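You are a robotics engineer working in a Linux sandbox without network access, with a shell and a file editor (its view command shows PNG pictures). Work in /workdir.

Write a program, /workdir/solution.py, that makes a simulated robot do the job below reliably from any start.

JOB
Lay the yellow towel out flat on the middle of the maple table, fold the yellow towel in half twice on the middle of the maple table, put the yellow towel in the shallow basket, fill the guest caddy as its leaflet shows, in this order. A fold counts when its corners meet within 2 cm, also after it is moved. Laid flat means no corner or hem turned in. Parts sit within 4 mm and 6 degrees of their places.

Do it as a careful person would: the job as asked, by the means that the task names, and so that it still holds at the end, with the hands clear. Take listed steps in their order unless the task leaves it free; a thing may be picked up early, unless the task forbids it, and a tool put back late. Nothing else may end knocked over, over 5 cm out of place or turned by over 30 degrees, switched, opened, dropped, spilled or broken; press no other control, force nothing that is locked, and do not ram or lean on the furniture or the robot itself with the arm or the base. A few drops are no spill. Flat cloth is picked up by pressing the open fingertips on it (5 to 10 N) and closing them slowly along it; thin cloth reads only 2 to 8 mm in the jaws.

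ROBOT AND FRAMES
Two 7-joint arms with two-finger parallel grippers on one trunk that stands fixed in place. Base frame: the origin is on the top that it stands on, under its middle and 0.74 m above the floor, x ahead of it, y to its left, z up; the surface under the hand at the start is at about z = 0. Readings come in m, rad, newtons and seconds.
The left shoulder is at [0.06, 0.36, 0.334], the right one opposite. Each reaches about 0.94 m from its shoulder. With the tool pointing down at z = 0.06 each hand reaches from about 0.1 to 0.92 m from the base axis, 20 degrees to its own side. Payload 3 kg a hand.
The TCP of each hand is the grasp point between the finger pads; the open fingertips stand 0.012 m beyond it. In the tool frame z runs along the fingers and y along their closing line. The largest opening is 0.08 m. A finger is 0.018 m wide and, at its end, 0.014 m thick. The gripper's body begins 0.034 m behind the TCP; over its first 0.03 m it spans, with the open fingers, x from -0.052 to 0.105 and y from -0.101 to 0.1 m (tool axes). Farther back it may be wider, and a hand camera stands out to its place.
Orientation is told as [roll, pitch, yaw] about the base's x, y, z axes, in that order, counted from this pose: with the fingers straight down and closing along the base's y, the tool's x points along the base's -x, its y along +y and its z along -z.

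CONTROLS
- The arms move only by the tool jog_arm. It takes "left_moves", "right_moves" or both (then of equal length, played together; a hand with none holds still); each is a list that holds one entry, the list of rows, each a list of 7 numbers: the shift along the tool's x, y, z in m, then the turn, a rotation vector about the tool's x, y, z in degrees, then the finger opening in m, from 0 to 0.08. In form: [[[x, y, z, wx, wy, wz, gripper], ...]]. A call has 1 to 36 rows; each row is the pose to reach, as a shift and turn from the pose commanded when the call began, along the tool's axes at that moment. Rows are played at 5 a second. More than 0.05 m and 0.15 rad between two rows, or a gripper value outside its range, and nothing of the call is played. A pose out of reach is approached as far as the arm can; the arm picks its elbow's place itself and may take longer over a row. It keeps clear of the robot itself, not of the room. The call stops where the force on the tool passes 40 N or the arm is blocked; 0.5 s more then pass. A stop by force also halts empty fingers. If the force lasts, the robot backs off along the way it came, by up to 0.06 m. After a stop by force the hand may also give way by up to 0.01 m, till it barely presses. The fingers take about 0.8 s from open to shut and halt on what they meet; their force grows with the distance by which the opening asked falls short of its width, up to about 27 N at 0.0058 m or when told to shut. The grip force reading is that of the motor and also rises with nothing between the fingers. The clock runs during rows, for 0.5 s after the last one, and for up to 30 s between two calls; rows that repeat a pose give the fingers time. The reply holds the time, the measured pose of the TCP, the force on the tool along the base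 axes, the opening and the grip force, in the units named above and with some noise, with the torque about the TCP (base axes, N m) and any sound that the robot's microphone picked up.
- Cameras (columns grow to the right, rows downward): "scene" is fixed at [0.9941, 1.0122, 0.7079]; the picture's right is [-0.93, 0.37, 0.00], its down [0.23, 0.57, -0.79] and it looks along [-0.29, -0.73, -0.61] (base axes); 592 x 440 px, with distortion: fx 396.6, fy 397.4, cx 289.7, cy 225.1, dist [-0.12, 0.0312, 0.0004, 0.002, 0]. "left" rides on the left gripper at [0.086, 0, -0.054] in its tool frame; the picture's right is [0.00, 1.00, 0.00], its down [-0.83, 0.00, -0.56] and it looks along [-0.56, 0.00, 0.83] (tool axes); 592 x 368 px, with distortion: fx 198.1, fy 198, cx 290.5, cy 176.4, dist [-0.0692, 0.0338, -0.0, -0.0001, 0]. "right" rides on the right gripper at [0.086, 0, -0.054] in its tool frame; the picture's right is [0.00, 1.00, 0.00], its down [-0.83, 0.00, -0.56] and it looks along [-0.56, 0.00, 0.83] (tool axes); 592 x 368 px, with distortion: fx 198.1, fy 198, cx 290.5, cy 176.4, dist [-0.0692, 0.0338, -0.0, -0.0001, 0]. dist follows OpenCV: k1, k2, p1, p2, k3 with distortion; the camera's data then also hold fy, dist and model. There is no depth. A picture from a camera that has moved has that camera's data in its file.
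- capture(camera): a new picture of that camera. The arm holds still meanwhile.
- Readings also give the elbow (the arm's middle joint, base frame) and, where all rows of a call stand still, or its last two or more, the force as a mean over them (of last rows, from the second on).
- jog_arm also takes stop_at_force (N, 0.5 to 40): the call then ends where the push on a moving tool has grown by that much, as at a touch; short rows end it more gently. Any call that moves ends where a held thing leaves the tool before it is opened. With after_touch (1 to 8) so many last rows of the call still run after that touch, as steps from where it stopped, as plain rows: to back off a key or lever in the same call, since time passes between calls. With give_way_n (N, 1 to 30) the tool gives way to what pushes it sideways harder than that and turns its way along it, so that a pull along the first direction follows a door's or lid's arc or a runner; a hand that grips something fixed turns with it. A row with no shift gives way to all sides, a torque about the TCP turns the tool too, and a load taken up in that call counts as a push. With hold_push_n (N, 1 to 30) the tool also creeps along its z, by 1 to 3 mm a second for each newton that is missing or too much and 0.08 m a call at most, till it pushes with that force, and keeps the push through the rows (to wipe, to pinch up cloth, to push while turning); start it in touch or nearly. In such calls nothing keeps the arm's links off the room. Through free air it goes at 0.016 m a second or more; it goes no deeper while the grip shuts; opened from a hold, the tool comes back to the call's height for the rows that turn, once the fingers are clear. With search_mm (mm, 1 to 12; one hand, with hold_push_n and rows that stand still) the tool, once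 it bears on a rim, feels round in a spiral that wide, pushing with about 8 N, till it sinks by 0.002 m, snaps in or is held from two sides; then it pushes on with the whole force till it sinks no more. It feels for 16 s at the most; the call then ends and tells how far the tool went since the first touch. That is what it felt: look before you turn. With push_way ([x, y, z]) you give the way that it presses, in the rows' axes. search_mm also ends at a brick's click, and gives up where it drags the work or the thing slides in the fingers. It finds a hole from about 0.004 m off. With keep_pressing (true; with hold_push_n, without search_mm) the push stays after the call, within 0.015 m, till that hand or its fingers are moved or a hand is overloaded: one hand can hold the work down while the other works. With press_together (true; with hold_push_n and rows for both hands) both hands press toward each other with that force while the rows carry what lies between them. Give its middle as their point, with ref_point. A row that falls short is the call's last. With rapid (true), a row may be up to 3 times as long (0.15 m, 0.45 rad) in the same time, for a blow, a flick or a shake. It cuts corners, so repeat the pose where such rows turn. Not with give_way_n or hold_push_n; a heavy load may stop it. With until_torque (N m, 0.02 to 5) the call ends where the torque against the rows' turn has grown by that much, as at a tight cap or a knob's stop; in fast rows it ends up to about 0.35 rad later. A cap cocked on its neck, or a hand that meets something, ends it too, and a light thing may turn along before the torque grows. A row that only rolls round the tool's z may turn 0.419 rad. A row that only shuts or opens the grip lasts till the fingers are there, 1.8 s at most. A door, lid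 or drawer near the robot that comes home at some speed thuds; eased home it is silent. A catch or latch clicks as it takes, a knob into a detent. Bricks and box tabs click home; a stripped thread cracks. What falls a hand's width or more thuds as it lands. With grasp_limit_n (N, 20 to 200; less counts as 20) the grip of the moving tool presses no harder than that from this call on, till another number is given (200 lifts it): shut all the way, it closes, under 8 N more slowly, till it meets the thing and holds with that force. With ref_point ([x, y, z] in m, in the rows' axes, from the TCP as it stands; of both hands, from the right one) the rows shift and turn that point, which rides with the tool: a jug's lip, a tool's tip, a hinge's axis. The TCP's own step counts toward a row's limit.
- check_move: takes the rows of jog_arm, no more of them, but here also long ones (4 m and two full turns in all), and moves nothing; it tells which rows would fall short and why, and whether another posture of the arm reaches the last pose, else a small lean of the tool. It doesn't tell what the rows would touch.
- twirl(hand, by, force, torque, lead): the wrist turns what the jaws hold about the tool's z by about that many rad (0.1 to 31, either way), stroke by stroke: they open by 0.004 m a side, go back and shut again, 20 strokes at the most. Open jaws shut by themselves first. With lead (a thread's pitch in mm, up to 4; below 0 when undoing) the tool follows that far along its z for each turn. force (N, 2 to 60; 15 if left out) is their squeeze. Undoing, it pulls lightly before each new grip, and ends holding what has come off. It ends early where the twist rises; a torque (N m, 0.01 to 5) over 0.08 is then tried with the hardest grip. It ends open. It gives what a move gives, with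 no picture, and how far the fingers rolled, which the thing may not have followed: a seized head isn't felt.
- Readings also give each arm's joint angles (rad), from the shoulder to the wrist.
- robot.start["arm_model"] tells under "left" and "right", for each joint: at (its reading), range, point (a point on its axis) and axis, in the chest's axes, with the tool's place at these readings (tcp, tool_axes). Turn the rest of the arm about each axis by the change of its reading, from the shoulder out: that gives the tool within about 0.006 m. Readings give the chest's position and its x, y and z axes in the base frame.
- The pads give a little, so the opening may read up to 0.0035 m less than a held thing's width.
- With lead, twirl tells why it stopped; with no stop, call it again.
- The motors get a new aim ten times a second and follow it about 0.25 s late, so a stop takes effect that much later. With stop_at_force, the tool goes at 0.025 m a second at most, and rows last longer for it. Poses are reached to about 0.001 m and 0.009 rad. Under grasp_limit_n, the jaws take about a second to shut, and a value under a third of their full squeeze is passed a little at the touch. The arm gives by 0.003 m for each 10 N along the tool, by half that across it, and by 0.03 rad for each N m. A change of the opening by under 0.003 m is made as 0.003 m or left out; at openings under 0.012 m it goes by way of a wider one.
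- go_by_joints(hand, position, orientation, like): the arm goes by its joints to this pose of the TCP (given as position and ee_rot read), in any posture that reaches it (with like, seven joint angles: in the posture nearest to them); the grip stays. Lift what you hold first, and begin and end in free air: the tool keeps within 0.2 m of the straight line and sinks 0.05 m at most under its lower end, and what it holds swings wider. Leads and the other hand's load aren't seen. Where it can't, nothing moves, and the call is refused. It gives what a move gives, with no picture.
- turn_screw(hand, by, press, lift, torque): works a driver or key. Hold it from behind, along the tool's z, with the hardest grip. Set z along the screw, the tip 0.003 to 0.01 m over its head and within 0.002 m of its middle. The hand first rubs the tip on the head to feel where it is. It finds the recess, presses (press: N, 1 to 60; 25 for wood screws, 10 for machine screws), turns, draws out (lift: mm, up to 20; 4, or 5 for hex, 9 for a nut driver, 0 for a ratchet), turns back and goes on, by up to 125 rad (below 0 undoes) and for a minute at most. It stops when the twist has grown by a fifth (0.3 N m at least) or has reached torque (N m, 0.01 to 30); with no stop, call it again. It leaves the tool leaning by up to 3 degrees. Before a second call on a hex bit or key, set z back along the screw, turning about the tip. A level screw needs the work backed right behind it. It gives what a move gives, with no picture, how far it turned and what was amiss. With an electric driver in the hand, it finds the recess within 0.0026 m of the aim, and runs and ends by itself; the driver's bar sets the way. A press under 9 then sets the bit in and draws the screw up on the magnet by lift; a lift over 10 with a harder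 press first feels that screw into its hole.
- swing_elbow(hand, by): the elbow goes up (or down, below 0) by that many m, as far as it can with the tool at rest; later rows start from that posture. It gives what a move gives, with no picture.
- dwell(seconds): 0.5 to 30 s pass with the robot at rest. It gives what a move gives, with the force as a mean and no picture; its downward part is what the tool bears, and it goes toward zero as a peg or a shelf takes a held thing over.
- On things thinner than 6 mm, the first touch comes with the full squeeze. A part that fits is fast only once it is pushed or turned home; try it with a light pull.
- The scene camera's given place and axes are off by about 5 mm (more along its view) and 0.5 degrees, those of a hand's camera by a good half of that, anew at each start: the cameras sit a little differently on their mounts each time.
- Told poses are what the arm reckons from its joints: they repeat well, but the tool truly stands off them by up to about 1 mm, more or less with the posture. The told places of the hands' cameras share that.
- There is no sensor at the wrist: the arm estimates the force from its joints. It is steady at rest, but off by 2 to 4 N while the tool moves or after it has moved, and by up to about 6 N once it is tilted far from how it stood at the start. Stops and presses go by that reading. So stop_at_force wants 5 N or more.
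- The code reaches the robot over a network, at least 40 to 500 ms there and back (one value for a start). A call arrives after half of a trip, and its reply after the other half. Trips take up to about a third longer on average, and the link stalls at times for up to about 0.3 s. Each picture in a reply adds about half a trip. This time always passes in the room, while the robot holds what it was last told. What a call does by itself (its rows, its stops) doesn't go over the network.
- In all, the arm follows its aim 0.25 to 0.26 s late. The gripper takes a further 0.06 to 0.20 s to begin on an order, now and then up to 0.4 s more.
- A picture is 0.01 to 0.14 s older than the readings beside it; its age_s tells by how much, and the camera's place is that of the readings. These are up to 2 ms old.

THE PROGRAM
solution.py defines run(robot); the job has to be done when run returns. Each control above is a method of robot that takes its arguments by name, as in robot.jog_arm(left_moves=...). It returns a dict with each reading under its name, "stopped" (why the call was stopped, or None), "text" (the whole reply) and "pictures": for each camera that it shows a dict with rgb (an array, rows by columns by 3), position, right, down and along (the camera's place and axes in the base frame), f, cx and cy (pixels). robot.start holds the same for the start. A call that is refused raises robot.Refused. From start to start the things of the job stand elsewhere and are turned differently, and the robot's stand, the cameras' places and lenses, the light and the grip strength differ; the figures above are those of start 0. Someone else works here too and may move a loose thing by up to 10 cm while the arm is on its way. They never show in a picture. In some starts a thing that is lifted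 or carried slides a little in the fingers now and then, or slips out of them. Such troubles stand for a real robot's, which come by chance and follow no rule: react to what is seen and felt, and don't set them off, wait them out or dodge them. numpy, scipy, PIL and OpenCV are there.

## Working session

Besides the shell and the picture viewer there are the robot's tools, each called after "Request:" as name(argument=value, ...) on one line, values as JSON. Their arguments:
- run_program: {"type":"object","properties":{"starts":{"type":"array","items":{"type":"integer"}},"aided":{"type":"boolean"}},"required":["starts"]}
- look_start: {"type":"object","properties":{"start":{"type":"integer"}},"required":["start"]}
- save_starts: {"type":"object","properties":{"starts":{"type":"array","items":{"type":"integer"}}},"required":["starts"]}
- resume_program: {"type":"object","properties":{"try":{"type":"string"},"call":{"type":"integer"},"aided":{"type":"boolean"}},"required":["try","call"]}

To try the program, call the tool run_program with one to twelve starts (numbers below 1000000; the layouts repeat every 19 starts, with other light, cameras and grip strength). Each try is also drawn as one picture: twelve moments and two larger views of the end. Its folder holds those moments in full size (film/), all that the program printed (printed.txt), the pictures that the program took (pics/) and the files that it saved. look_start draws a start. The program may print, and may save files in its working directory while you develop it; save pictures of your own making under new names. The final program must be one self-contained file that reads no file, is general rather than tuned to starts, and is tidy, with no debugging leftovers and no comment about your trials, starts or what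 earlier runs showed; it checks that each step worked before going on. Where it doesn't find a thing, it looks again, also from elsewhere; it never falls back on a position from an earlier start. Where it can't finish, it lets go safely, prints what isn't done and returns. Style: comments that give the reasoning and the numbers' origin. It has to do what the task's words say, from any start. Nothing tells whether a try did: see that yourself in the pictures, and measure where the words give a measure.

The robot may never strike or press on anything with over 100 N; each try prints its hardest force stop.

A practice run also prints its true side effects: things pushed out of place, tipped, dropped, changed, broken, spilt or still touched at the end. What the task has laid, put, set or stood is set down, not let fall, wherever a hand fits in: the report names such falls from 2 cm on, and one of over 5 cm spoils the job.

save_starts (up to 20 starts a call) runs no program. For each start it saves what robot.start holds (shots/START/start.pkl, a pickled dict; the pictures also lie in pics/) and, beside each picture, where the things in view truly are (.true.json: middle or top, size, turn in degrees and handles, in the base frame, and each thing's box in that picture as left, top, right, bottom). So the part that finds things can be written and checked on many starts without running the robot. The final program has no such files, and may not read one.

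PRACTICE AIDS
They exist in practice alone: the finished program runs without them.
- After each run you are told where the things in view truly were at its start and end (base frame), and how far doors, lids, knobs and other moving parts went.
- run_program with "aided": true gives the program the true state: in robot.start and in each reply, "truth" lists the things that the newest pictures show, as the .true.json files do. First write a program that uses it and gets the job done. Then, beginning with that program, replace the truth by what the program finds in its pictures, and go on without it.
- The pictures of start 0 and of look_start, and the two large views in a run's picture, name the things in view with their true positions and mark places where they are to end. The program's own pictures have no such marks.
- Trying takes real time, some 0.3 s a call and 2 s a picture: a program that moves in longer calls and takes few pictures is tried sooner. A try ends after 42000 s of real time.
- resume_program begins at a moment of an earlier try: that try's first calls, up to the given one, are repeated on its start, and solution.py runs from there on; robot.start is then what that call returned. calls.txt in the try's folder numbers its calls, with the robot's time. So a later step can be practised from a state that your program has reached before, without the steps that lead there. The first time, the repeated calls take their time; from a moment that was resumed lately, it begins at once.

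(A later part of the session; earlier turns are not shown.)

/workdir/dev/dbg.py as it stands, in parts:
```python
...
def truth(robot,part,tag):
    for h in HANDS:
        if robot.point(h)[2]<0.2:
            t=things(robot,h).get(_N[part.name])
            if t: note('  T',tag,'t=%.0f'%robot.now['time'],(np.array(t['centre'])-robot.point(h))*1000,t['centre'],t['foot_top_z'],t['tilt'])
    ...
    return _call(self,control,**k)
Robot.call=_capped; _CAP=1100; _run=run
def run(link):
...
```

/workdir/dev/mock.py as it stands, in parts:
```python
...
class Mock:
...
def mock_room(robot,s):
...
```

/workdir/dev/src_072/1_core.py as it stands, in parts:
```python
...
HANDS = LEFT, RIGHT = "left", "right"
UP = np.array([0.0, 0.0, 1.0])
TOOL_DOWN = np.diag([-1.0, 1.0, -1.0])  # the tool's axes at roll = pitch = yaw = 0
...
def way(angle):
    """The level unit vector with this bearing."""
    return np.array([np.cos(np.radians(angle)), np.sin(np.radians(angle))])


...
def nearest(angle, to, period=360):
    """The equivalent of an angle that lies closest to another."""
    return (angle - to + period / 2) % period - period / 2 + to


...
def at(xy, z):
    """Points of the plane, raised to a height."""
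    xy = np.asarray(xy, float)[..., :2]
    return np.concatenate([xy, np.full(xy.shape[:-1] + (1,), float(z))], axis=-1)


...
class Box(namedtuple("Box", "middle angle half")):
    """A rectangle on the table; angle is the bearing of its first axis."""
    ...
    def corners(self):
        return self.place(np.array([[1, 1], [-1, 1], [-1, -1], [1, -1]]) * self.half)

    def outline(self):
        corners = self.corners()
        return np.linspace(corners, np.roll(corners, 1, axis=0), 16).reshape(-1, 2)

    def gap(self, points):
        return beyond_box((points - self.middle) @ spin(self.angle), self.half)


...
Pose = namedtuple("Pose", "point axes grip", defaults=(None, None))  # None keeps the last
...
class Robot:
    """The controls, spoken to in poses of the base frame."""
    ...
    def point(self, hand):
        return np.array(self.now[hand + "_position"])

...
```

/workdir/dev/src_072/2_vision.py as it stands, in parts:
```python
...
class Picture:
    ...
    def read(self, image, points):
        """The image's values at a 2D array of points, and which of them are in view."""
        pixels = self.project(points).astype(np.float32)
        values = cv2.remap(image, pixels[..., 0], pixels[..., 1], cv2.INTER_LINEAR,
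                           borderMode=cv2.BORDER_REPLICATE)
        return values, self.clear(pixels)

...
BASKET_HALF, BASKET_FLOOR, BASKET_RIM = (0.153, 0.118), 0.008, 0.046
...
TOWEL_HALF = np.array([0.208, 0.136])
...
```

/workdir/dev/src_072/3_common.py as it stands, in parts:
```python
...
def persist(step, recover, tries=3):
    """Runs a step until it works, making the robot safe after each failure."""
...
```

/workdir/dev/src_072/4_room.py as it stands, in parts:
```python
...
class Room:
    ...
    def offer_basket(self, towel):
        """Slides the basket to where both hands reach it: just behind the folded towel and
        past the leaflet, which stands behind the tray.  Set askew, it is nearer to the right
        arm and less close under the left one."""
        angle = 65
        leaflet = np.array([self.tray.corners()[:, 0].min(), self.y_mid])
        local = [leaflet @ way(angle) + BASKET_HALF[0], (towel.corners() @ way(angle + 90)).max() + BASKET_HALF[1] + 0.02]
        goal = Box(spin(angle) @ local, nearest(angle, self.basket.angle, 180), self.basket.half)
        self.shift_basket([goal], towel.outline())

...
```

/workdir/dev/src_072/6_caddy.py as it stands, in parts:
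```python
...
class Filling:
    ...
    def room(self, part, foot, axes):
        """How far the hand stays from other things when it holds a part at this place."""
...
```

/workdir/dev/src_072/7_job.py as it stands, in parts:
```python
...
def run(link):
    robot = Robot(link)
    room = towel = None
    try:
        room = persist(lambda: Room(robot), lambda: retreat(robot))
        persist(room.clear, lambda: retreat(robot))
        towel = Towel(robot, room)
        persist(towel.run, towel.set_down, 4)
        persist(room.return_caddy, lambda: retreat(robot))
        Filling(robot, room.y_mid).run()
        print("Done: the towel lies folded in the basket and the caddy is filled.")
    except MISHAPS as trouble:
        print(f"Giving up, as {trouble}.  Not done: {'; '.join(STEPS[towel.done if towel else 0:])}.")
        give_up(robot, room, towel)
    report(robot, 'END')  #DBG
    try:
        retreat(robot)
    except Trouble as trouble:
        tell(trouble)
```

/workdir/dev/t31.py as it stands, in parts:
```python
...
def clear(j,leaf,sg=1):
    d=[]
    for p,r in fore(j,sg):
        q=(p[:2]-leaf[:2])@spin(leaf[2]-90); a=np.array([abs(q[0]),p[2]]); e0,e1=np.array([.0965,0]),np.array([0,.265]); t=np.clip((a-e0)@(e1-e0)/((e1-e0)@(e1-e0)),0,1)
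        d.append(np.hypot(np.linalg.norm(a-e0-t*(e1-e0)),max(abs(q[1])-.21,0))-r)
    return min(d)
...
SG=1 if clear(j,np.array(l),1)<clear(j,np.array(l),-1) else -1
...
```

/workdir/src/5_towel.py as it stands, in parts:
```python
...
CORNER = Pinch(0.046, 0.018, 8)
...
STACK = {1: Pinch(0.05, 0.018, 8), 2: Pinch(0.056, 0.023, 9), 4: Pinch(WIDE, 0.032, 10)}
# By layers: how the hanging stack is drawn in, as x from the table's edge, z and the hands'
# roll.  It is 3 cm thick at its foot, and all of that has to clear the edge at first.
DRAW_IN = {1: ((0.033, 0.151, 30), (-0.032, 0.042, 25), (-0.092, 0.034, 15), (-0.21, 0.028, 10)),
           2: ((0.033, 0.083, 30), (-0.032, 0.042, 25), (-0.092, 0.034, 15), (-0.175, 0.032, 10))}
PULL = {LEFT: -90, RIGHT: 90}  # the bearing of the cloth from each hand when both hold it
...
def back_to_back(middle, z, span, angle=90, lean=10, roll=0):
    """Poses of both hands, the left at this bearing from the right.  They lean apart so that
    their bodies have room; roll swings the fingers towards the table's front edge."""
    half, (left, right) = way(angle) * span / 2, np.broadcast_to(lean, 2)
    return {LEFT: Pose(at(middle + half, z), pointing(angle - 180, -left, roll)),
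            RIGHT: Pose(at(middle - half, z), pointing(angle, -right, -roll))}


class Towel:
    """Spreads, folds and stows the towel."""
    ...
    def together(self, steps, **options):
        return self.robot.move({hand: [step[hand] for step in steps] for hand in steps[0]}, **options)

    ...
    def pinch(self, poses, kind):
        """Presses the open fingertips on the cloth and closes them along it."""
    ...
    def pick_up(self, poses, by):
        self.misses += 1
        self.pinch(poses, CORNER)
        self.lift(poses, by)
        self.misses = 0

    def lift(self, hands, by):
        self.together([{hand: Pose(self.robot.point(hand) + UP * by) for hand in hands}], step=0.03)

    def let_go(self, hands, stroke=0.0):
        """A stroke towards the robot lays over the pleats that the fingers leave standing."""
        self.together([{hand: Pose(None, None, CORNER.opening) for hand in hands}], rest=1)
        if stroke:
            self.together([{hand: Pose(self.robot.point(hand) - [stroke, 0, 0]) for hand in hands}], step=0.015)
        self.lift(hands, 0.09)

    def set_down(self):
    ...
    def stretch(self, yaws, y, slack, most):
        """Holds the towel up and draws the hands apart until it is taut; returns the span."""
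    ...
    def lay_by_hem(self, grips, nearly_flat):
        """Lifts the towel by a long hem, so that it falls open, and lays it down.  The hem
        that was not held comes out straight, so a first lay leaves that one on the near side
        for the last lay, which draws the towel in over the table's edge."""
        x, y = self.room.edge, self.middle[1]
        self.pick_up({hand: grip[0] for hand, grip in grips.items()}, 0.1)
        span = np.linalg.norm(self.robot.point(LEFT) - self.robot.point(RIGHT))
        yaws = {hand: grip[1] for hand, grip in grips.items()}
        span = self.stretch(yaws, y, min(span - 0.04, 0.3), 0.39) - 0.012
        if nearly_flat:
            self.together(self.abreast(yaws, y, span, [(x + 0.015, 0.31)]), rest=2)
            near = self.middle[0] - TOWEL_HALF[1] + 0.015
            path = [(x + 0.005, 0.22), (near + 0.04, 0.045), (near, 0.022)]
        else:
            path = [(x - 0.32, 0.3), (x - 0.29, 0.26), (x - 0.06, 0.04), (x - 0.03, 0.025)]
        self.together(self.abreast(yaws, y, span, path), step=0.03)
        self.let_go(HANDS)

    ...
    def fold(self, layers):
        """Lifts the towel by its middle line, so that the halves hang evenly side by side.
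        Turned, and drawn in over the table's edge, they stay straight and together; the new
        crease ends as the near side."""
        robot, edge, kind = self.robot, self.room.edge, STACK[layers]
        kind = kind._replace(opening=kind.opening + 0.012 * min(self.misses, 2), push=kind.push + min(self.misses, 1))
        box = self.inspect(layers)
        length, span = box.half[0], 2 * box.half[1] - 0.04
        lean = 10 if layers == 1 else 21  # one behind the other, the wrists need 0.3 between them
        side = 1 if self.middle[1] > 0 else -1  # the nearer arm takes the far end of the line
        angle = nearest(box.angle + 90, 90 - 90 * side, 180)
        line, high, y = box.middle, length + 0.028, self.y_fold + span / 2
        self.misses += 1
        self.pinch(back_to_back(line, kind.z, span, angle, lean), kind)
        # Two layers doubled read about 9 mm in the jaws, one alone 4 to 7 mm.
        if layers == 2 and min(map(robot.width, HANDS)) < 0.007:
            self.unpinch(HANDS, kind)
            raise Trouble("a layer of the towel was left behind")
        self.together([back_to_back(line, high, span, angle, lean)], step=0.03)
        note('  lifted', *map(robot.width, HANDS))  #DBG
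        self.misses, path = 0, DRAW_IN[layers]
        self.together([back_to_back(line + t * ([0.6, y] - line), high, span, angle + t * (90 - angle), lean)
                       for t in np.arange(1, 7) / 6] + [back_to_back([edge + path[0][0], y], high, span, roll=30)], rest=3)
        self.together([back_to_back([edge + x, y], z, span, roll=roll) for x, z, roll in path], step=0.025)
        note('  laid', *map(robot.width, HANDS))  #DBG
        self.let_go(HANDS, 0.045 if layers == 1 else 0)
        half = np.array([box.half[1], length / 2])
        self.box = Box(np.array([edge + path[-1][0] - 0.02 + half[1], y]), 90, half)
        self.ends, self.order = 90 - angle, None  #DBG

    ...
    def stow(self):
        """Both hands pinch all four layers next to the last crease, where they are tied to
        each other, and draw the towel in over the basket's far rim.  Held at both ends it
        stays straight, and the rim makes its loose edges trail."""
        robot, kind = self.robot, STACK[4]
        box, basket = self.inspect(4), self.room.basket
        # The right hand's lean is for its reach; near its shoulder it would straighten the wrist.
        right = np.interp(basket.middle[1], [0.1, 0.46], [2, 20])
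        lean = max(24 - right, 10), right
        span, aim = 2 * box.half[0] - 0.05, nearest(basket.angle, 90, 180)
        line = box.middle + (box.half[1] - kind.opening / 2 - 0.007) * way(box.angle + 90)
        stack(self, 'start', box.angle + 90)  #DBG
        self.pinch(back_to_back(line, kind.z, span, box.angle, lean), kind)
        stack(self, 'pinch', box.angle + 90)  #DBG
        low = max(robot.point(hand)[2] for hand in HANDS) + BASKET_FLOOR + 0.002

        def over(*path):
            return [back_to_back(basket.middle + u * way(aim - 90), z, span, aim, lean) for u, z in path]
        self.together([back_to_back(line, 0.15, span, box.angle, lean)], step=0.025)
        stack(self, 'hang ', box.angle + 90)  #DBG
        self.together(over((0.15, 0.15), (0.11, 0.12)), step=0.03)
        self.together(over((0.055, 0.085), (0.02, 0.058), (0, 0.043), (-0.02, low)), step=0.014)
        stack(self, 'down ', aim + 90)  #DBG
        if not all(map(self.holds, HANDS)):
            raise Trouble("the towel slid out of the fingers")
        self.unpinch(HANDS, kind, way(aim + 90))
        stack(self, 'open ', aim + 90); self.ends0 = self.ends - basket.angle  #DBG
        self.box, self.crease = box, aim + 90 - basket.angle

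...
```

```bash
cd /workdir; for s in 910; do echo == $s; grep -v "merit" runs/072_start$s/log.txt | sed 's/t=\([0-9]*\)\/[0-9]*/t=\1/; s/; the commanded pose is now the measured one//' | cut -c1-230 | awk '/corners do not meet/{f=1} f' | tail -n +7 | head -52; done; for s in 905 911 908; do echo == $s; grep -v "merit" runs/072_start$s/log.txt | sed 's/t=\([0-9]*\)\/[0-9]*/t=\1/; s/; the commanded pose is now the measured one//' | cut -c1-170 | tac | awk '/Trouble: the towel/{exit} {print}' | tac | head -12; done; grep -h -A1 "^ pinched.*-1[78][0-9]\.[0-9]\] \|^ pinched.*,180" runs/07[12]_*/log.txt | grep -c lifted; grep -A3 "^check 2" runs/072_*/log.txt runs/071_*/log.txt | grep "lifted\|laid" | sed 's/runs.07._start//; s/.log.txt//' | paste - - | head -40
```

```text
== 910
look t=398 a0.27 221x144@450,298,66 f24 [[535,375,11],[537,369,15],[551,366,16],[550,360,24]] 0.25 GAP4 21
 pinched m0 [451.6,303.4,35.4,17.4,-25.3]
basket now (array([0.432, 0.315]), np.float64(64.0)) (array([0.281, 0.508]), np.float64(90.0)) 424.8
slide grip 0.0107 [-0.2,-0.6,2.5]
basket now (array([0.281, 0.507]), np.float64(90.0)) (array([0.281, 0.508]), np.float64(90.0)) 447.4
look t=451 a0.18 150x140@558,146,149 f21 [[618,167,3],[617,162,7],[640,174,3],[641,180,6]] 0.18 GAP4 30
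 pinched m1 [581.3,91.1,20.9,9.1,-75.0]
 hangs 0.28
look t=483 a0.29 244x150@549,276,72 f65 [[565,122,3],[516,284,3],[490,317,3],[496,338,3]] 0.29 
 pinched m1 [566.8,164.8,18.5,8.3,-88.2]
 hangs 0.4268
trailed t=514 a1.13 1228x125@618,690,81 f69 [[550,427,182],[570,147,23],[497,76,6],[575,400,23]] 0.29 
 pinched m1 [503.3,121.0,18.0,7.0,95.1]
 taut 0.3168 0.4256 0.4268 0.0068 0.0065
look t=543 a0.47 467x140@636,197,90 f110 [[695,441,3],[543,100,3],[685,-45,3],[558,291,6]] 0.46 
 pinched m1 [596.4,280.5,17.8,3.9,-193.1]
Trouble: the towel does not hang from the hand. 
SHORT None [0.556,0.0,0.619,0.557,0.0,0.66] [0.6,0.6,0.1,0.4,-0.1,2.1,1.8]
Trouble: a hand fell 41 mm short. 
look t=580 a0.29 194x173@555,-30,76 f35 [[620,-112,8],[646,-8,3],[530,-64,3],[537,-31,4]] 0.25 
 pinched m1 [632.8,-18.1,19.2,8.3,-162.8]
 hangs 0.4316
trailed t=614 a1.55 1311x146@649,759,79 f102 [[572,284,3],[562,406,199],[614,410,3],[577,109,7]] 0.32 
 pinched m1 [553.7,139.9,16.3,3.6,125.9]
SHORT stopped in row 4 (right hand): the held thing left the tool [0.52,0.373,0.287,0.5,0.362,0.32] [0.515,0.071,0.266,0.5,0.04,0.32] [0.2,-0.2,-0.2,2.4,-0.0,0.9,-1.0] [0.417,0.318,0.375,1.845,-0.141,1.002,-0.904]
Trouble: stopped in row 4 (right hand): the held thing left the tool. 
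look t=645 a0.32 223x172@587,140,105 f40 [[668,243,4],[542,158,48],[655,149,9],[517,152,3]] 0.31 
 pinched m1 [634.6,211.8,16.1,4.4,37.1]
 hangs 0.3893
look t=674 a0.40 397x111@571,204,82 f53 [[530,436,6],[624,146,3],[578,-11,15],[534,251,13]] 0.41 
 pinched m1 [573.3,29.6,16.6,7.0,-83.5]
 hangs 0.3942
look t=710 a0.45 398x138@557,236,80 f40 [[577,26,3],[574,337,3],[643,413,3],[603,92,9]] 0.44 
 pinched m1 [561.9,58.1,15.7,4.4,-67.3]
TIME UP
== 905
look t=430 a0.28 214x152@411,314,67 f13 [[503,383,11],[520,367,11],[519,371,17],[509,385,29]] 0.27 GAP4 23
 pinched m0 [413.8,326.4,34.6,18.0,-26.2]
basket now (array([0.42 , 0.313]), np.float64(64.0)) (array([0.281, 0.51 ]), np.float64(90.0)) 458.8
slide grip 0.0109 [0.2,-0.1,1.1]
basket now (array([0.28 , 0.507]), np.float64(91.0)) (array([0.281, 0.51 ]), np.float64(90.0)) 482.1
look t=486 a0.17 147x133@557,145,153 f27 [[627,179,3],[645,165,3],[647,166,8],[638,180,17]] 0.18 GAP4 24
 pinched m1 [526.3,196.8,29.4,7.5,-58.7]
 hangs 0.3882
look t=523 a0.37 329x177@519,292,98 f97 [[535,476,3],[445,126,4],[590,132,6],[606,380,3]] 0.38 
 pinched m1 [481.0,151.8,16.3,0.0,-134.5]
Trouble: a pinch came up empty. 
look t=545 a0.37 328x136@541,295,99 f59 [[535,476,3],[442,131,4],[596,131,5],[604,380,3]] 0.38 
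== 911
look t=429 a0.24 220x125@519,522,164 f7 [[416,582,12],[434,602,11],[435,603,17],[433,603,29]] 0.23 GAP4 28
 pinched m0 [533.1,520.2,34.0,21.3,-102.8]
basket now (array([0.514, 0.523]), np.float64(-13.0)) (array([0.281, 0.515]), np.float64(-90.0)) 458.4
slide grip 0.0108 [-1.2,1.2,0.4]
basket now (array([0.282, 0.512]), np.float64(-88.0)) (array([0.281, 0.515]), np.float64(-90.0)) 478.6
look t=485 a0.20 171x138@556,155,168 f19 [[566,156,3],[542,209,2],[510,235,3],[486,236,3]] 0.2 GAP2 [24,-53] [0,0]
 pinched m1 [623.3,170.1,24.0,8.6,18.1]
 hangs 0.341
look t=517 a0.41 282x191@559,311,121 f89 [[515,170,3],[551,142,9],[576,381,3],[556,334,14]] 0.4 GAP2 [36,-28] [-20,-47]
 pinched m1 [549.1,175.4,17.8,6.5,-101.7]
 hangs 0.4596
trailed t=548 a1.46 1429x131@648,810,78 f70 [[563,422,212],[592,351,7],[491,116,11],[579,379,3]] 0.27 
== 908
look t=501 a0.26 217x132@509,171,180 f22 [[405,139,12],[426,85,15],[397,140,28],[405,135,19]] 0.26 GAP4 62
 pinched m0 [494.0,162.5,35.2,19.1,-96.3]
basket now (array([0.503, 0.162]), np.float64(-6.0)) (array([0.221, 0.11 ]), np.float64(-90.0)) 533.9
slide grip 0.0112 [0.8,1.3,2.0]
basket now (array([0.219, 0.111]), np.float64(-89.0)) (array([0.221, 0.11 ]), np.float64(-90.0)) 556.6
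look t=560 a0.20 179x140@548,-142,176 f28 [[488,-181,3],[517,-221,3],[471,-181,13],[482,-185,6]] 0.2 GAP4 61
 pinched m1 [610.0,-111.7,27.7,14.2,-151.5]
 hangs 0.28
look t=594 a0.29 212x165@559,35,53 f44 [[605,-70,3],[515,-70,8],[581,-50,17],[615,-62,9]] 0.29 GAP2 [10,8] [66,20]
 pinched m1 [504.2,-32.2,16.6,4.6,-115.2]
 hangs 0.4581
trailed t=626 a1.09 1351x78@608,469,79 f69 [[597,-61,3],[565,133,203],[579,138,6],[492,-200,17]] 0.27 
48
903-  lifted 0.0086 0.0083	903-  laid 0.0074 0.0072
904-  lifted 0.0069 0.0084	904-  laid 0.0044 0.0071
905-  lifted 0.0083 0.0084	905-  laid 0.0075 0.0074
907-  lifted 0.0086 0.0083	907-  laid 0.0073 0.0073
908-  lifted 0.0089 0.0096	908-  laid 0.0083 0.0083
909-  lifted 0.006 0.0083	909-  laid 0.0057 0.0073
909-  lifted 0.0088 0.0085	909-  laid 0.0077 0.0075
910-  lifted 0.0083 0.0081	910-  laid 0.0073 0.0073
911-  lifted 0.0084 0.0081	911-  laid 0.0073 0.0073
800-  lifted 0.0099 0.0088	800-  laid 0.0079 0.0077
801-  lifted 0.0085 0.0087	801-  laid 0.0076 0.0083
802-  lifted 0.0077 0.0085	802-  laid 0.0043 0.0075
802-  lifted 0.009 0.008	802-  laid 0.0077 0.0077
803-  lifted 0.009 0.0081	803-  laid 0.0076 0.0076
805-  lifted 0.009 0.0083	805-  laid 0.0077 0.0074
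806-  lifted 0.0092 0.0086	806-  laid 0.0081 0.0076
807-  lifted 0.0086 0.0083	807-  laid 0.0074 0.0072
808-  lifted 0.0092 0.0085	808-  laid 0.0078 0.0076
809-  lifted 0.009 0.0086	809-  laid 0.0079 0.0079
810-  lifted 0.0084 0.0081	810-  laid 0.0073 0.0073
811-  lifted 0.0085 0.0083	811-  laid 0.0075 0.0072
```

```bash
cd /workdir; python3 - <<'E'
p='src/5_towel.py'; s=open(p).read()
def rep(a,b):
    global s
    assert s.count(a)==1,(s.count(a),a); s=s.replace(a,b)
rep('''# By layers: how the hanging stack is drawn in, as x from the table's edge, z and the hands'
# roll.  It is 3 cm thick at its foot, and all of that has to clear the edge at first.
''','''# By layers: how the hanging stack is drawn in, as x from the table's edge, z and the hands'
# roll.  It is 3 cm thick at its foot, and all of that has to clear the edge at first.  A bend
# at the fingers shears the layers, so they roll as far as table and wrists allow.
''')
rep("(-0.092, 0.034, 15), (-0.175, 0.032, 10))}","(-0.092, 0.036, 23), (-0.15, 0.034, 22))}")
rep('''        self.pinch(poses, CORNER)
        self.lift(poses, by)
        self.misses = 0
''','''        self.pinch(poses, CORNER)
        try:
            self.lift(poses, by)
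        except Trouble:  # what a hand still holds goes back to where it lay
            self.together([{hand: Pose(pose.point + UP * 0.01) for hand, pose in poses.items()}], step=0.03)
            self.let_go(poses)
            raise
        self.misses = 0
''')
rep('''    def let_go(self, hands, stroke=0.0):
        """A stroke towards the robot lays over the pleats that the fingers leave standing."""
        self.together([{hand: Pose(None, None, CORNER.opening) for hand in hands}], rest=1)
        if stroke:
            self.together([{hand: Pose(self.robot.point(hand) - [stroke, 0, 0]) for hand in hands}], step=0.015)
        self.lift(hands, 0.09)
''','''    def let_go(self, hands, stroke=()):
        """Opens the fingers, takes them through the poses of a stroke, if any, and lifts them."""
        robot = self.robot
        self.together([{hand: Pose(None, None, CORNER.opening) for hand in hands}], rest=1)
        if stroke:
            self.together(stroke, step=0.015)
        self.together([{h: Pose(at(robot.point(h), max(robot.point(h)[2], 0.13))) for h in hands}], step=0.03)
''')
rep('''[(x + 0.015, 0.31)]), rest=2)''','''[(x + 0.035, 0.31)]), rest=6)  # till it stops swinging''')
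rep('''path = [(x + 0.005, 0.22), (near''','''path = [(x + 0.025, 0.22), (near''')
rep('''        # Two layers doubled read about 9 mm in the jaws, one alone 4 to 7 mm.
        if layers == 2 and min(map(robot.width, HANDS)) < 0.007:''','''        # Two layers doubled read 8 to 11 mm in the jaws, one alone 4 to 7.5 mm.
        if layers == 2 and min(map(robot.width, HANDS)) < 0.0078:''')
rep('''        self.let_go(HANDS, 0.045 if layers == 1 else 0)
''','''        # A stroke lays over the pleats that stand at the ends of the first crease.  The hands
        # come upright for it, or their bodies would meet the waiting basket.
        stroke = [back_to_back([edge + path[-1][0] - back, y], 0.033, span) for back in (0.015, 0.045)]
        self.let_go(HANDS, stroke if layers == 1 else ())
''')
rep("right = np.interp(basket.middle[1], [0.1, 0.46], [2, 20])","right = np.interp(self.room.y_mid, [0.08, 0.33], [2, 20])")
rep('''        # The right hand's lean is for its reach; near its shoulder it would straighten the wrist.
''','''        # The right hand leans only as its reach needs, for that takes its wrist towards the leaflet.
''')
rep("(0.055, 0.085), (0.02, 0.058), (0, 0.043), (-0.02, low)","(0.06, 0.085), (0.025, 0.058), (0.005, 0.043), (-0.015, low)")
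rep('''        kind = kind._replace(opening''','''        # After a miss, more cloth is gathered, and harder.
        kind = kind._replace(opening''')
open(p,'w').write(s)
p='src/4_room.py'; s=open(p).read()
rep('''        """Slides the basket to where both hands reach it: just behind the folded towel and
        past the leaflet, which stands behind the tray.  Set askew, it is nearer to the right
        arm and less close under the left one."""
        angle = 65
        leaflet = np.array([self.tray.corners()[:, 0].min(), self.y_mid])
        local = [leaflet @ way(angle) + BASKET_HALF[0], (towel.corners() @ way(angle + 90)).max() + BASKET_HALF[1] + 0.02]
''','''        """Slides the basket to where both hands reach it, just behind the folded towel.  Set
        askew, it is nearer to the right arm and less close under the left one.  It keeps as
        far from the leaflet, which the right wrist has to pass, as that arm's reach allows."""
        angle, spare = 65, np.interp(self.y_mid, [0.18, 0.33], [0.06, 0])
        leaflet = np.array([self.tray.corners()[:, 0].min(), self.y_mid])  # its left front corner at the most
        local = [leaflet @ way(angle) + BASKET_HALF[0] + spare,
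                 (towel.corners() @ way(angle + 90)).max() + BASKET_HALF[1] + 0.02]
''')
open(p,'w').write(s)
p='src/7_job.py'; s=open(p).read()
rep("persist(towel.run, towel.set_down, 4)","persist(towel.run, towel.set_down, 6)")
open(p,'w').write(s)
E
python3 build.py final
cat > dev/t32.py <<'E'
src=open('/workdir/dev/t31.py').read().split("if __name__")[0]; exec(src)
def stack(*a): pass
LEAF={2:(.216,.035,98),3:(.198,-.076,98),5:(.198,.057,85),6:(.247,-.148,87),8:(.211,-.046,97),10:(.226,.007,93),14:(.192,.005,88),15:(.235,-.405,89),16:(.205,.037,93),7:(.207,-.089,90),9:(.21,.07,98),12:(.22,-.04,91),13:(.202,-.05,89),17:(.224,-.043,83),18:(.19,-.037,90)}
for s in range(19):
    m=Mock([]); robot=m.R=Robot(m); room=mock_room(robot,s); T=Towel(robot,room); print('layout',s,end=' ')
    oj=m.jog_arm; J=[]; S=[]
    def jog(**k):
        r=oj(**k); J.append(r['left_joint angles']+r['right_joint angles']); S.append([robot.arm[h].stretch(np.array(r[h+'_position']),Rotation.from_euler('xyz',r[h+'_ee_rot']).as_matrix()@TOOL_DOWN) for h in HANDS]); return r
    m.jog_arm=jog
    T.measure=lambda xy,z,yaw=0:(T.box._replace(angle=nearest(T.box.angle,90,180)),0)
    try:
        T.box=Box(T.middle,90,TOWEL_HALF); T.fold(1); T.fold(2); b=T.box; F=np.array(J[-3]).round(2)
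        def shift(goals,cloth): room.basket=goals[0]
        room.shift_basket=shift; room.offer_basket(T.box); n=len(J); T.stow(); A_=np.array(J[n:])
        leaf=np.array(LEAF.get(s,(.22,room.y_mid-.23,90)))
        print('j5,6 fold2',F[[4,5,11,12]],'basket',room.basket.middle.round(3),'stretch',np.min(S[n:],0).round(3),np.max(S[n:],0).round(3),'leaflet %.0f'%(1000*min(clear(j[7:],leaf,SG) for j in A_)+34),'gap',room.basket.gap(b.outline()).min().round(3))
    except Trouble as e: print(e)
E
python3 dev/t32.py | grep -v "^stretch right \[0.7[57]" | sed 's/stretch right \[0.773.*//' ; python3 - <<'E'
import sys; sys.path.insert(0,'/workdir/dev'); import lay2
for s in range(19):
    t=lay2.truth(s); l=t.get('guest caddy leaflet'); print(s,l and (l['centre'][:2],l['yaw']),end='; ')
E
```

```text
unused set() set()
1605 lines
[np.float64(-0.035), np.float64(0.035)]
[np.float64(-0.037), np.float64(0.031)]
layout 0 no posture left [0.629 0.226 0.035] [ 23.  -9. -94.]
WRIST JUMP left [0.609 0.226 0.035]
WRIST JUMP left [0.59  0.226 0.082]
j5,6 fold2 [-0.53 -0.26 -0.77  0.09] basket [0.473 0.365] stretch [0.362 0.515] [0.487 0.655] leaflet 52 gap 0.02
layout 1 
j5,6 fold2 [ 1.77  0.09 -0.56  0.22] basket [0.46  0.423] stretch [0.358 0.573] [0.479 0.671] leaflet 3 gap 0.02
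layout 2 
j5,6 fold2 [ 1.76  0.1  -0.54  0.24] basket [0.459 0.432] stretch [0.361 0.58 ] [0.479 0.679] leaflet 34 gap 0.02
layout 3 WRIST JUMP left [0.609 0.232 0.035]
WRIST JUMP left [0.59  0.232 0.082]
j5,6 fold2 [-0.55 -0.26 -0.75  0.1 ] basket [0.473 0.371] stretch [0.363 0.518] [0.488 0.66 ] leaflet 99 gap 0.02
layout 4 WRIST JUMP left [0.59  0.265 0.034]
WRIST JUMP left [0.59  0.265 0.058]
j5,6 fold2 [-0.7  -0.27 -0.67  0.15] basket [0.469 0.394] stretch [0.357 0.54 ] [0.483 0.664] leaflet 24 gap 0.02
layout 5 
j5,6 fold2 [ 1.76  0.1  -0.54  0.24] basket [0.467 0.449] stretch [0.376 0.58 ] [0.487 0.687] leaflet 6 gap 0.02
layout 6 no posture left [0.668 0.128 0.038] [ 24.  -9. -94.]
no posture left [0.648 0.128 0.036] [ 23.  -9. -94.]
no posture right [ 0.59  -0.04   0.034] [-22.  -9.  94.]
no posture right [ 0.59  -0.04   0.034] [-22.  -9.  94.]
no posture right [ 0.59  -0.04   0.034] [-22.  -9.  94.]
j5,6 fold2 [-0.1  -0.2  -0.95 -0.01] basket [0.473 0.267] stretch [0.353 0.457] [0.506 0.604] leaflet 87 gap 0.02
layout 7 WRIST JUMP left [0.59  0.257 0.034]
WRIST JUMP left [0.59  0.257 0.058]
j5,6 fold2 [-0.66 -0.26 -0.68  0.13] basket [0.462 0.372] stretch [0.353 0.535] [0.483 0.653] leaflet 81 gap 0.02
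layout 8 no posture left [0.629 0.218 0.035] [ 23.  -9. -94.]
WRIST JUMP left [0.609 0.218 0.035]
WRIST JUMP left [0.59  0.218 0.082]
j5,6 fold2 [-0.49 -0.25 -0.8   0.08] basket [0.475 0.36 ] stretch [0.361 0.51 ] [0.488 0.652] leaflet 73 gap 0.02
layout 9 
j5,6 fold2 [ 1.76  0.1  -0.54  0.24] basket [0.468 0.45 ] stretch [0.377 0.58 ] [0.488 0.688] leaflet 34 gap 0.02
layout 10 
j5,6 fold2 [ 1.76  0.1  -0.54  0.24] basket [0.457 0.427] stretch [0.356 0.58 ] [0.479 0.672] leaflet 21 gap 0.02
layout 11 
j5,6 fold2 [ 1.76  0.1  -0.55  0.23] basket [0.459 0.426] stretch [0.358 0.576] [0.479 0.673] leaflet 2 gap 0.02
layout 12 no posture left [0.629 0.222 0.035] [ 23.  -9. -94.]
WRIST JUMP left [0.609 0.222 0.035]
WRIST JUMP left [0.59  0.222 0.082]
j5,6 fold2 [-0.51 -0.25 -0.78  0.09] basket [0.474 0.363] stretch [0.362 0.512] [0.488 0.654] leaflet 51 gap 0.02
layout 13 no posture left [0.629 0.228 0.035] [ 23.  -9. -94.]
WRIST JUMP left [0.609 0.228 0.035]
WRIST JUMP left [0.59  0.228 0.082]
j5,6 fold2 [-0.53 -0.26 -0.77  0.09] basket [0.473 0.367] stretch [0.362 0.516] [0.487 0.656] leaflet 59 gap 0.02
layout 14 
j5,6 fold2 [ 1.77  0.09 -0.57  0.22] basket [0.463 0.428] stretch [0.362 0.572] [0.479 0.677] leaflet 32 gap 0.02
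layout 15 WRIST JUMP right [ 0.609 -0.233  0.035]
WRIST JUMP right [ 0.59  -0.233  0.082]
j5,6 fold2 [-0.75  0.1  -0.55 -0.26] basket [0.469 0.066] stretch [0.361 0.385] [0.586 0.492] leaflet 144 gap 0.02
layout 16 
j5,6 fold2 [ 1.76  0.1  -0.54  0.24] basket [0.458 0.43 ] stretch [0.359 0.58 ] [0.479 0.676] leaflet 26 gap 0.02
layout 17 no posture left [0.629 0.227 0.035] [ 23.  -9. -94.]
WRIST JUMP left [0.609 0.227 0.035]
WRIST JUMP left [0.59  0.227 0.082]
j5,6 fold2 [-0.53 -0.26 -0.77  0.09] basket [0.475 0.37 ] stretch [0.365 0.515] [0.489 0.66 ] leaflet 48 gap 0.02
layout 18 no posture left [0.629 0.228 0.035] [ 23.  -9. -94.]
WRIST JUMP left [0.609 0.228 0.035]
WRIST JUMP left [0.59  0.228 0.082]
j5,6 fold2 [-0.53 -0.26 -0.77  0.09] basket [0.473 0.367] stretch [0.362 0.516] [0.487 0.656] leaflet 67 gap 0.02
0 None; 1 None; 2 ([0.216, 0.035], 98.0); 3 ([0.198, -0.076], 98.0); 4 None; 5 ([0.198, 0.057], 85.0); 6 ([0.247, -0.148], 87.0); 7 None; 8 ([0.211, -0.046], 97.0); 9 None; 10 ([0.226, 0.007], 93.0); 11 None; 12 None; 13 None; 14 ([0.192, 0.005], 88.0); 15 ([0.235, -0.405], 89.0); 16 ([0.205, 0.037], 93.0); 17 None; 18 None; 
```

```bash
cd /workdir; python3 - <<'E'
p='src/5_towel.py'; s=open(p).read()
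def rep(a,b):
    global s
    assert s.count(a)==1,(s.count(a),a); s=s.replace(a,b)
a=s.index("# By layers: how the hanging"); b=s.index("PULL = ")
s=s[:a]+'''# By layers: how the hanging stack is drawn in, as x from the table's edge, z, the hands' roll
# and their common sway.  It is 3 cm thick at its foot, and all of that has to clear the edge at
# first.  A bend at the fingers shears the layers, so they roll as far as the table allows; the
# sway keeps the nearer arm's wrist from going straight.
DRAW_IN = {1: ((0.033, 0.151, 30, 0), (-0.032, 0.042, 25, 0), (-0.092, 0.034, 15, 0), (-0.21, 0.028, 10, 0)),
           2: ((0.033, 0.083, 30, 0), (-0.032, 0.042, 25, 5), (-0.092, 0.036, 23, 11), (-0.15, 0.034, 21, 11))}
'''+s[b:]
rep('''        self.together([back_to_back([edge + x, y], z, span, roll=roll) for x, z, roll in path], step=0.025)
''','''        self.together([back_to_back([edge + x, y], z, span, 90, (10 + side * sway, 10 - side * sway), roll)
                       for x, z, roll, sway in path], step=0.025)
''')
open(p,'w').write(s)
E
python3 build.py final;python3 dev/t32.py | grep -v "^stretch right \[0.7[57]" | sed 's/stretch right \[0.773.*//' | cut -c1-60 | grep -v "^layout [0-9]* $"
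```

```text
unused set() set()
1607 lines
[np.float64(-0.035), np.float64(0.035)]
[np.float64(-0.037), np.float64(0.031)]
layout 0 j5,6 fold2 [ 1.77  0.25 -0.74  0.35] basket [0.473 
j5,6 fold2 [ 1.64  0.32 -0.59  0.5 ] basket [0.46  0.423] st
j5,6 fold2 [ 1.62  0.33 -0.57  0.52] basket [0.459 0.432] st
layout 3 j5,6 fold2 [ 1.76  0.25 -0.72  0.36] basket [0.473 
layout 4 j5,6 fold2 [ 1.72  0.28 -0.66  0.41] basket [0.469 
j5,6 fold2 [ 1.62  0.33 -0.57  0.52] basket [0.467 0.449] st
layout 6 j5,6 fold2 [ 1.81  0.16 -0.95  0.23] basket [0.473 
layout 7 j5,6 fold2 [ 1.73  0.27 -0.68  0.4 ] basket [0.462 
layout 8 j5,6 fold2 [ 1.77  0.24 -0.75  0.34] basket [0.475 
j5,6 fold2 [ 1.62  0.33 -0.57  0.52] basket [0.468 0.45 ] st
j5,6 fold2 [ 1.62  0.33 -0.57  0.52] basket [0.457 0.427] st
j5,6 fold2 [ 1.63  0.32 -0.58  0.51] basket [0.459 0.426] st
layout 12 j5,6 fold2 [ 1.77  0.24 -0.74  0.35] basket [0.474
layout 13 j5,6 fold2 [ 1.76  0.25 -0.73  0.36] basket [0.473
j5,6 fold2 [ 1.64  0.32 -0.59  0.49] basket [0.463 0.428] st
layout 15 j5,6 fold2 [-0.72  0.36  1.76  0.25] basket [0.469
j5,6 fold2 [ 1.62  0.33 -0.57  0.52] basket [0.458 0.43 ] st
layout 17 j5,6 fold2 [ 1.77  0.25 -0.73  0.36] basket [0.475
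layout 18 j5,6 fold2 [ 1.76  0.25 -0.73  0.36] basket [0.473
```

```bash
cd /workdir; sed -i 's/_CAP=1100/_CAP=900/' dev/dbg.py; python3 build.py debug; rm -rf dev/src_073; cp -r src dev/src_073
```

```text
1711 lines
```

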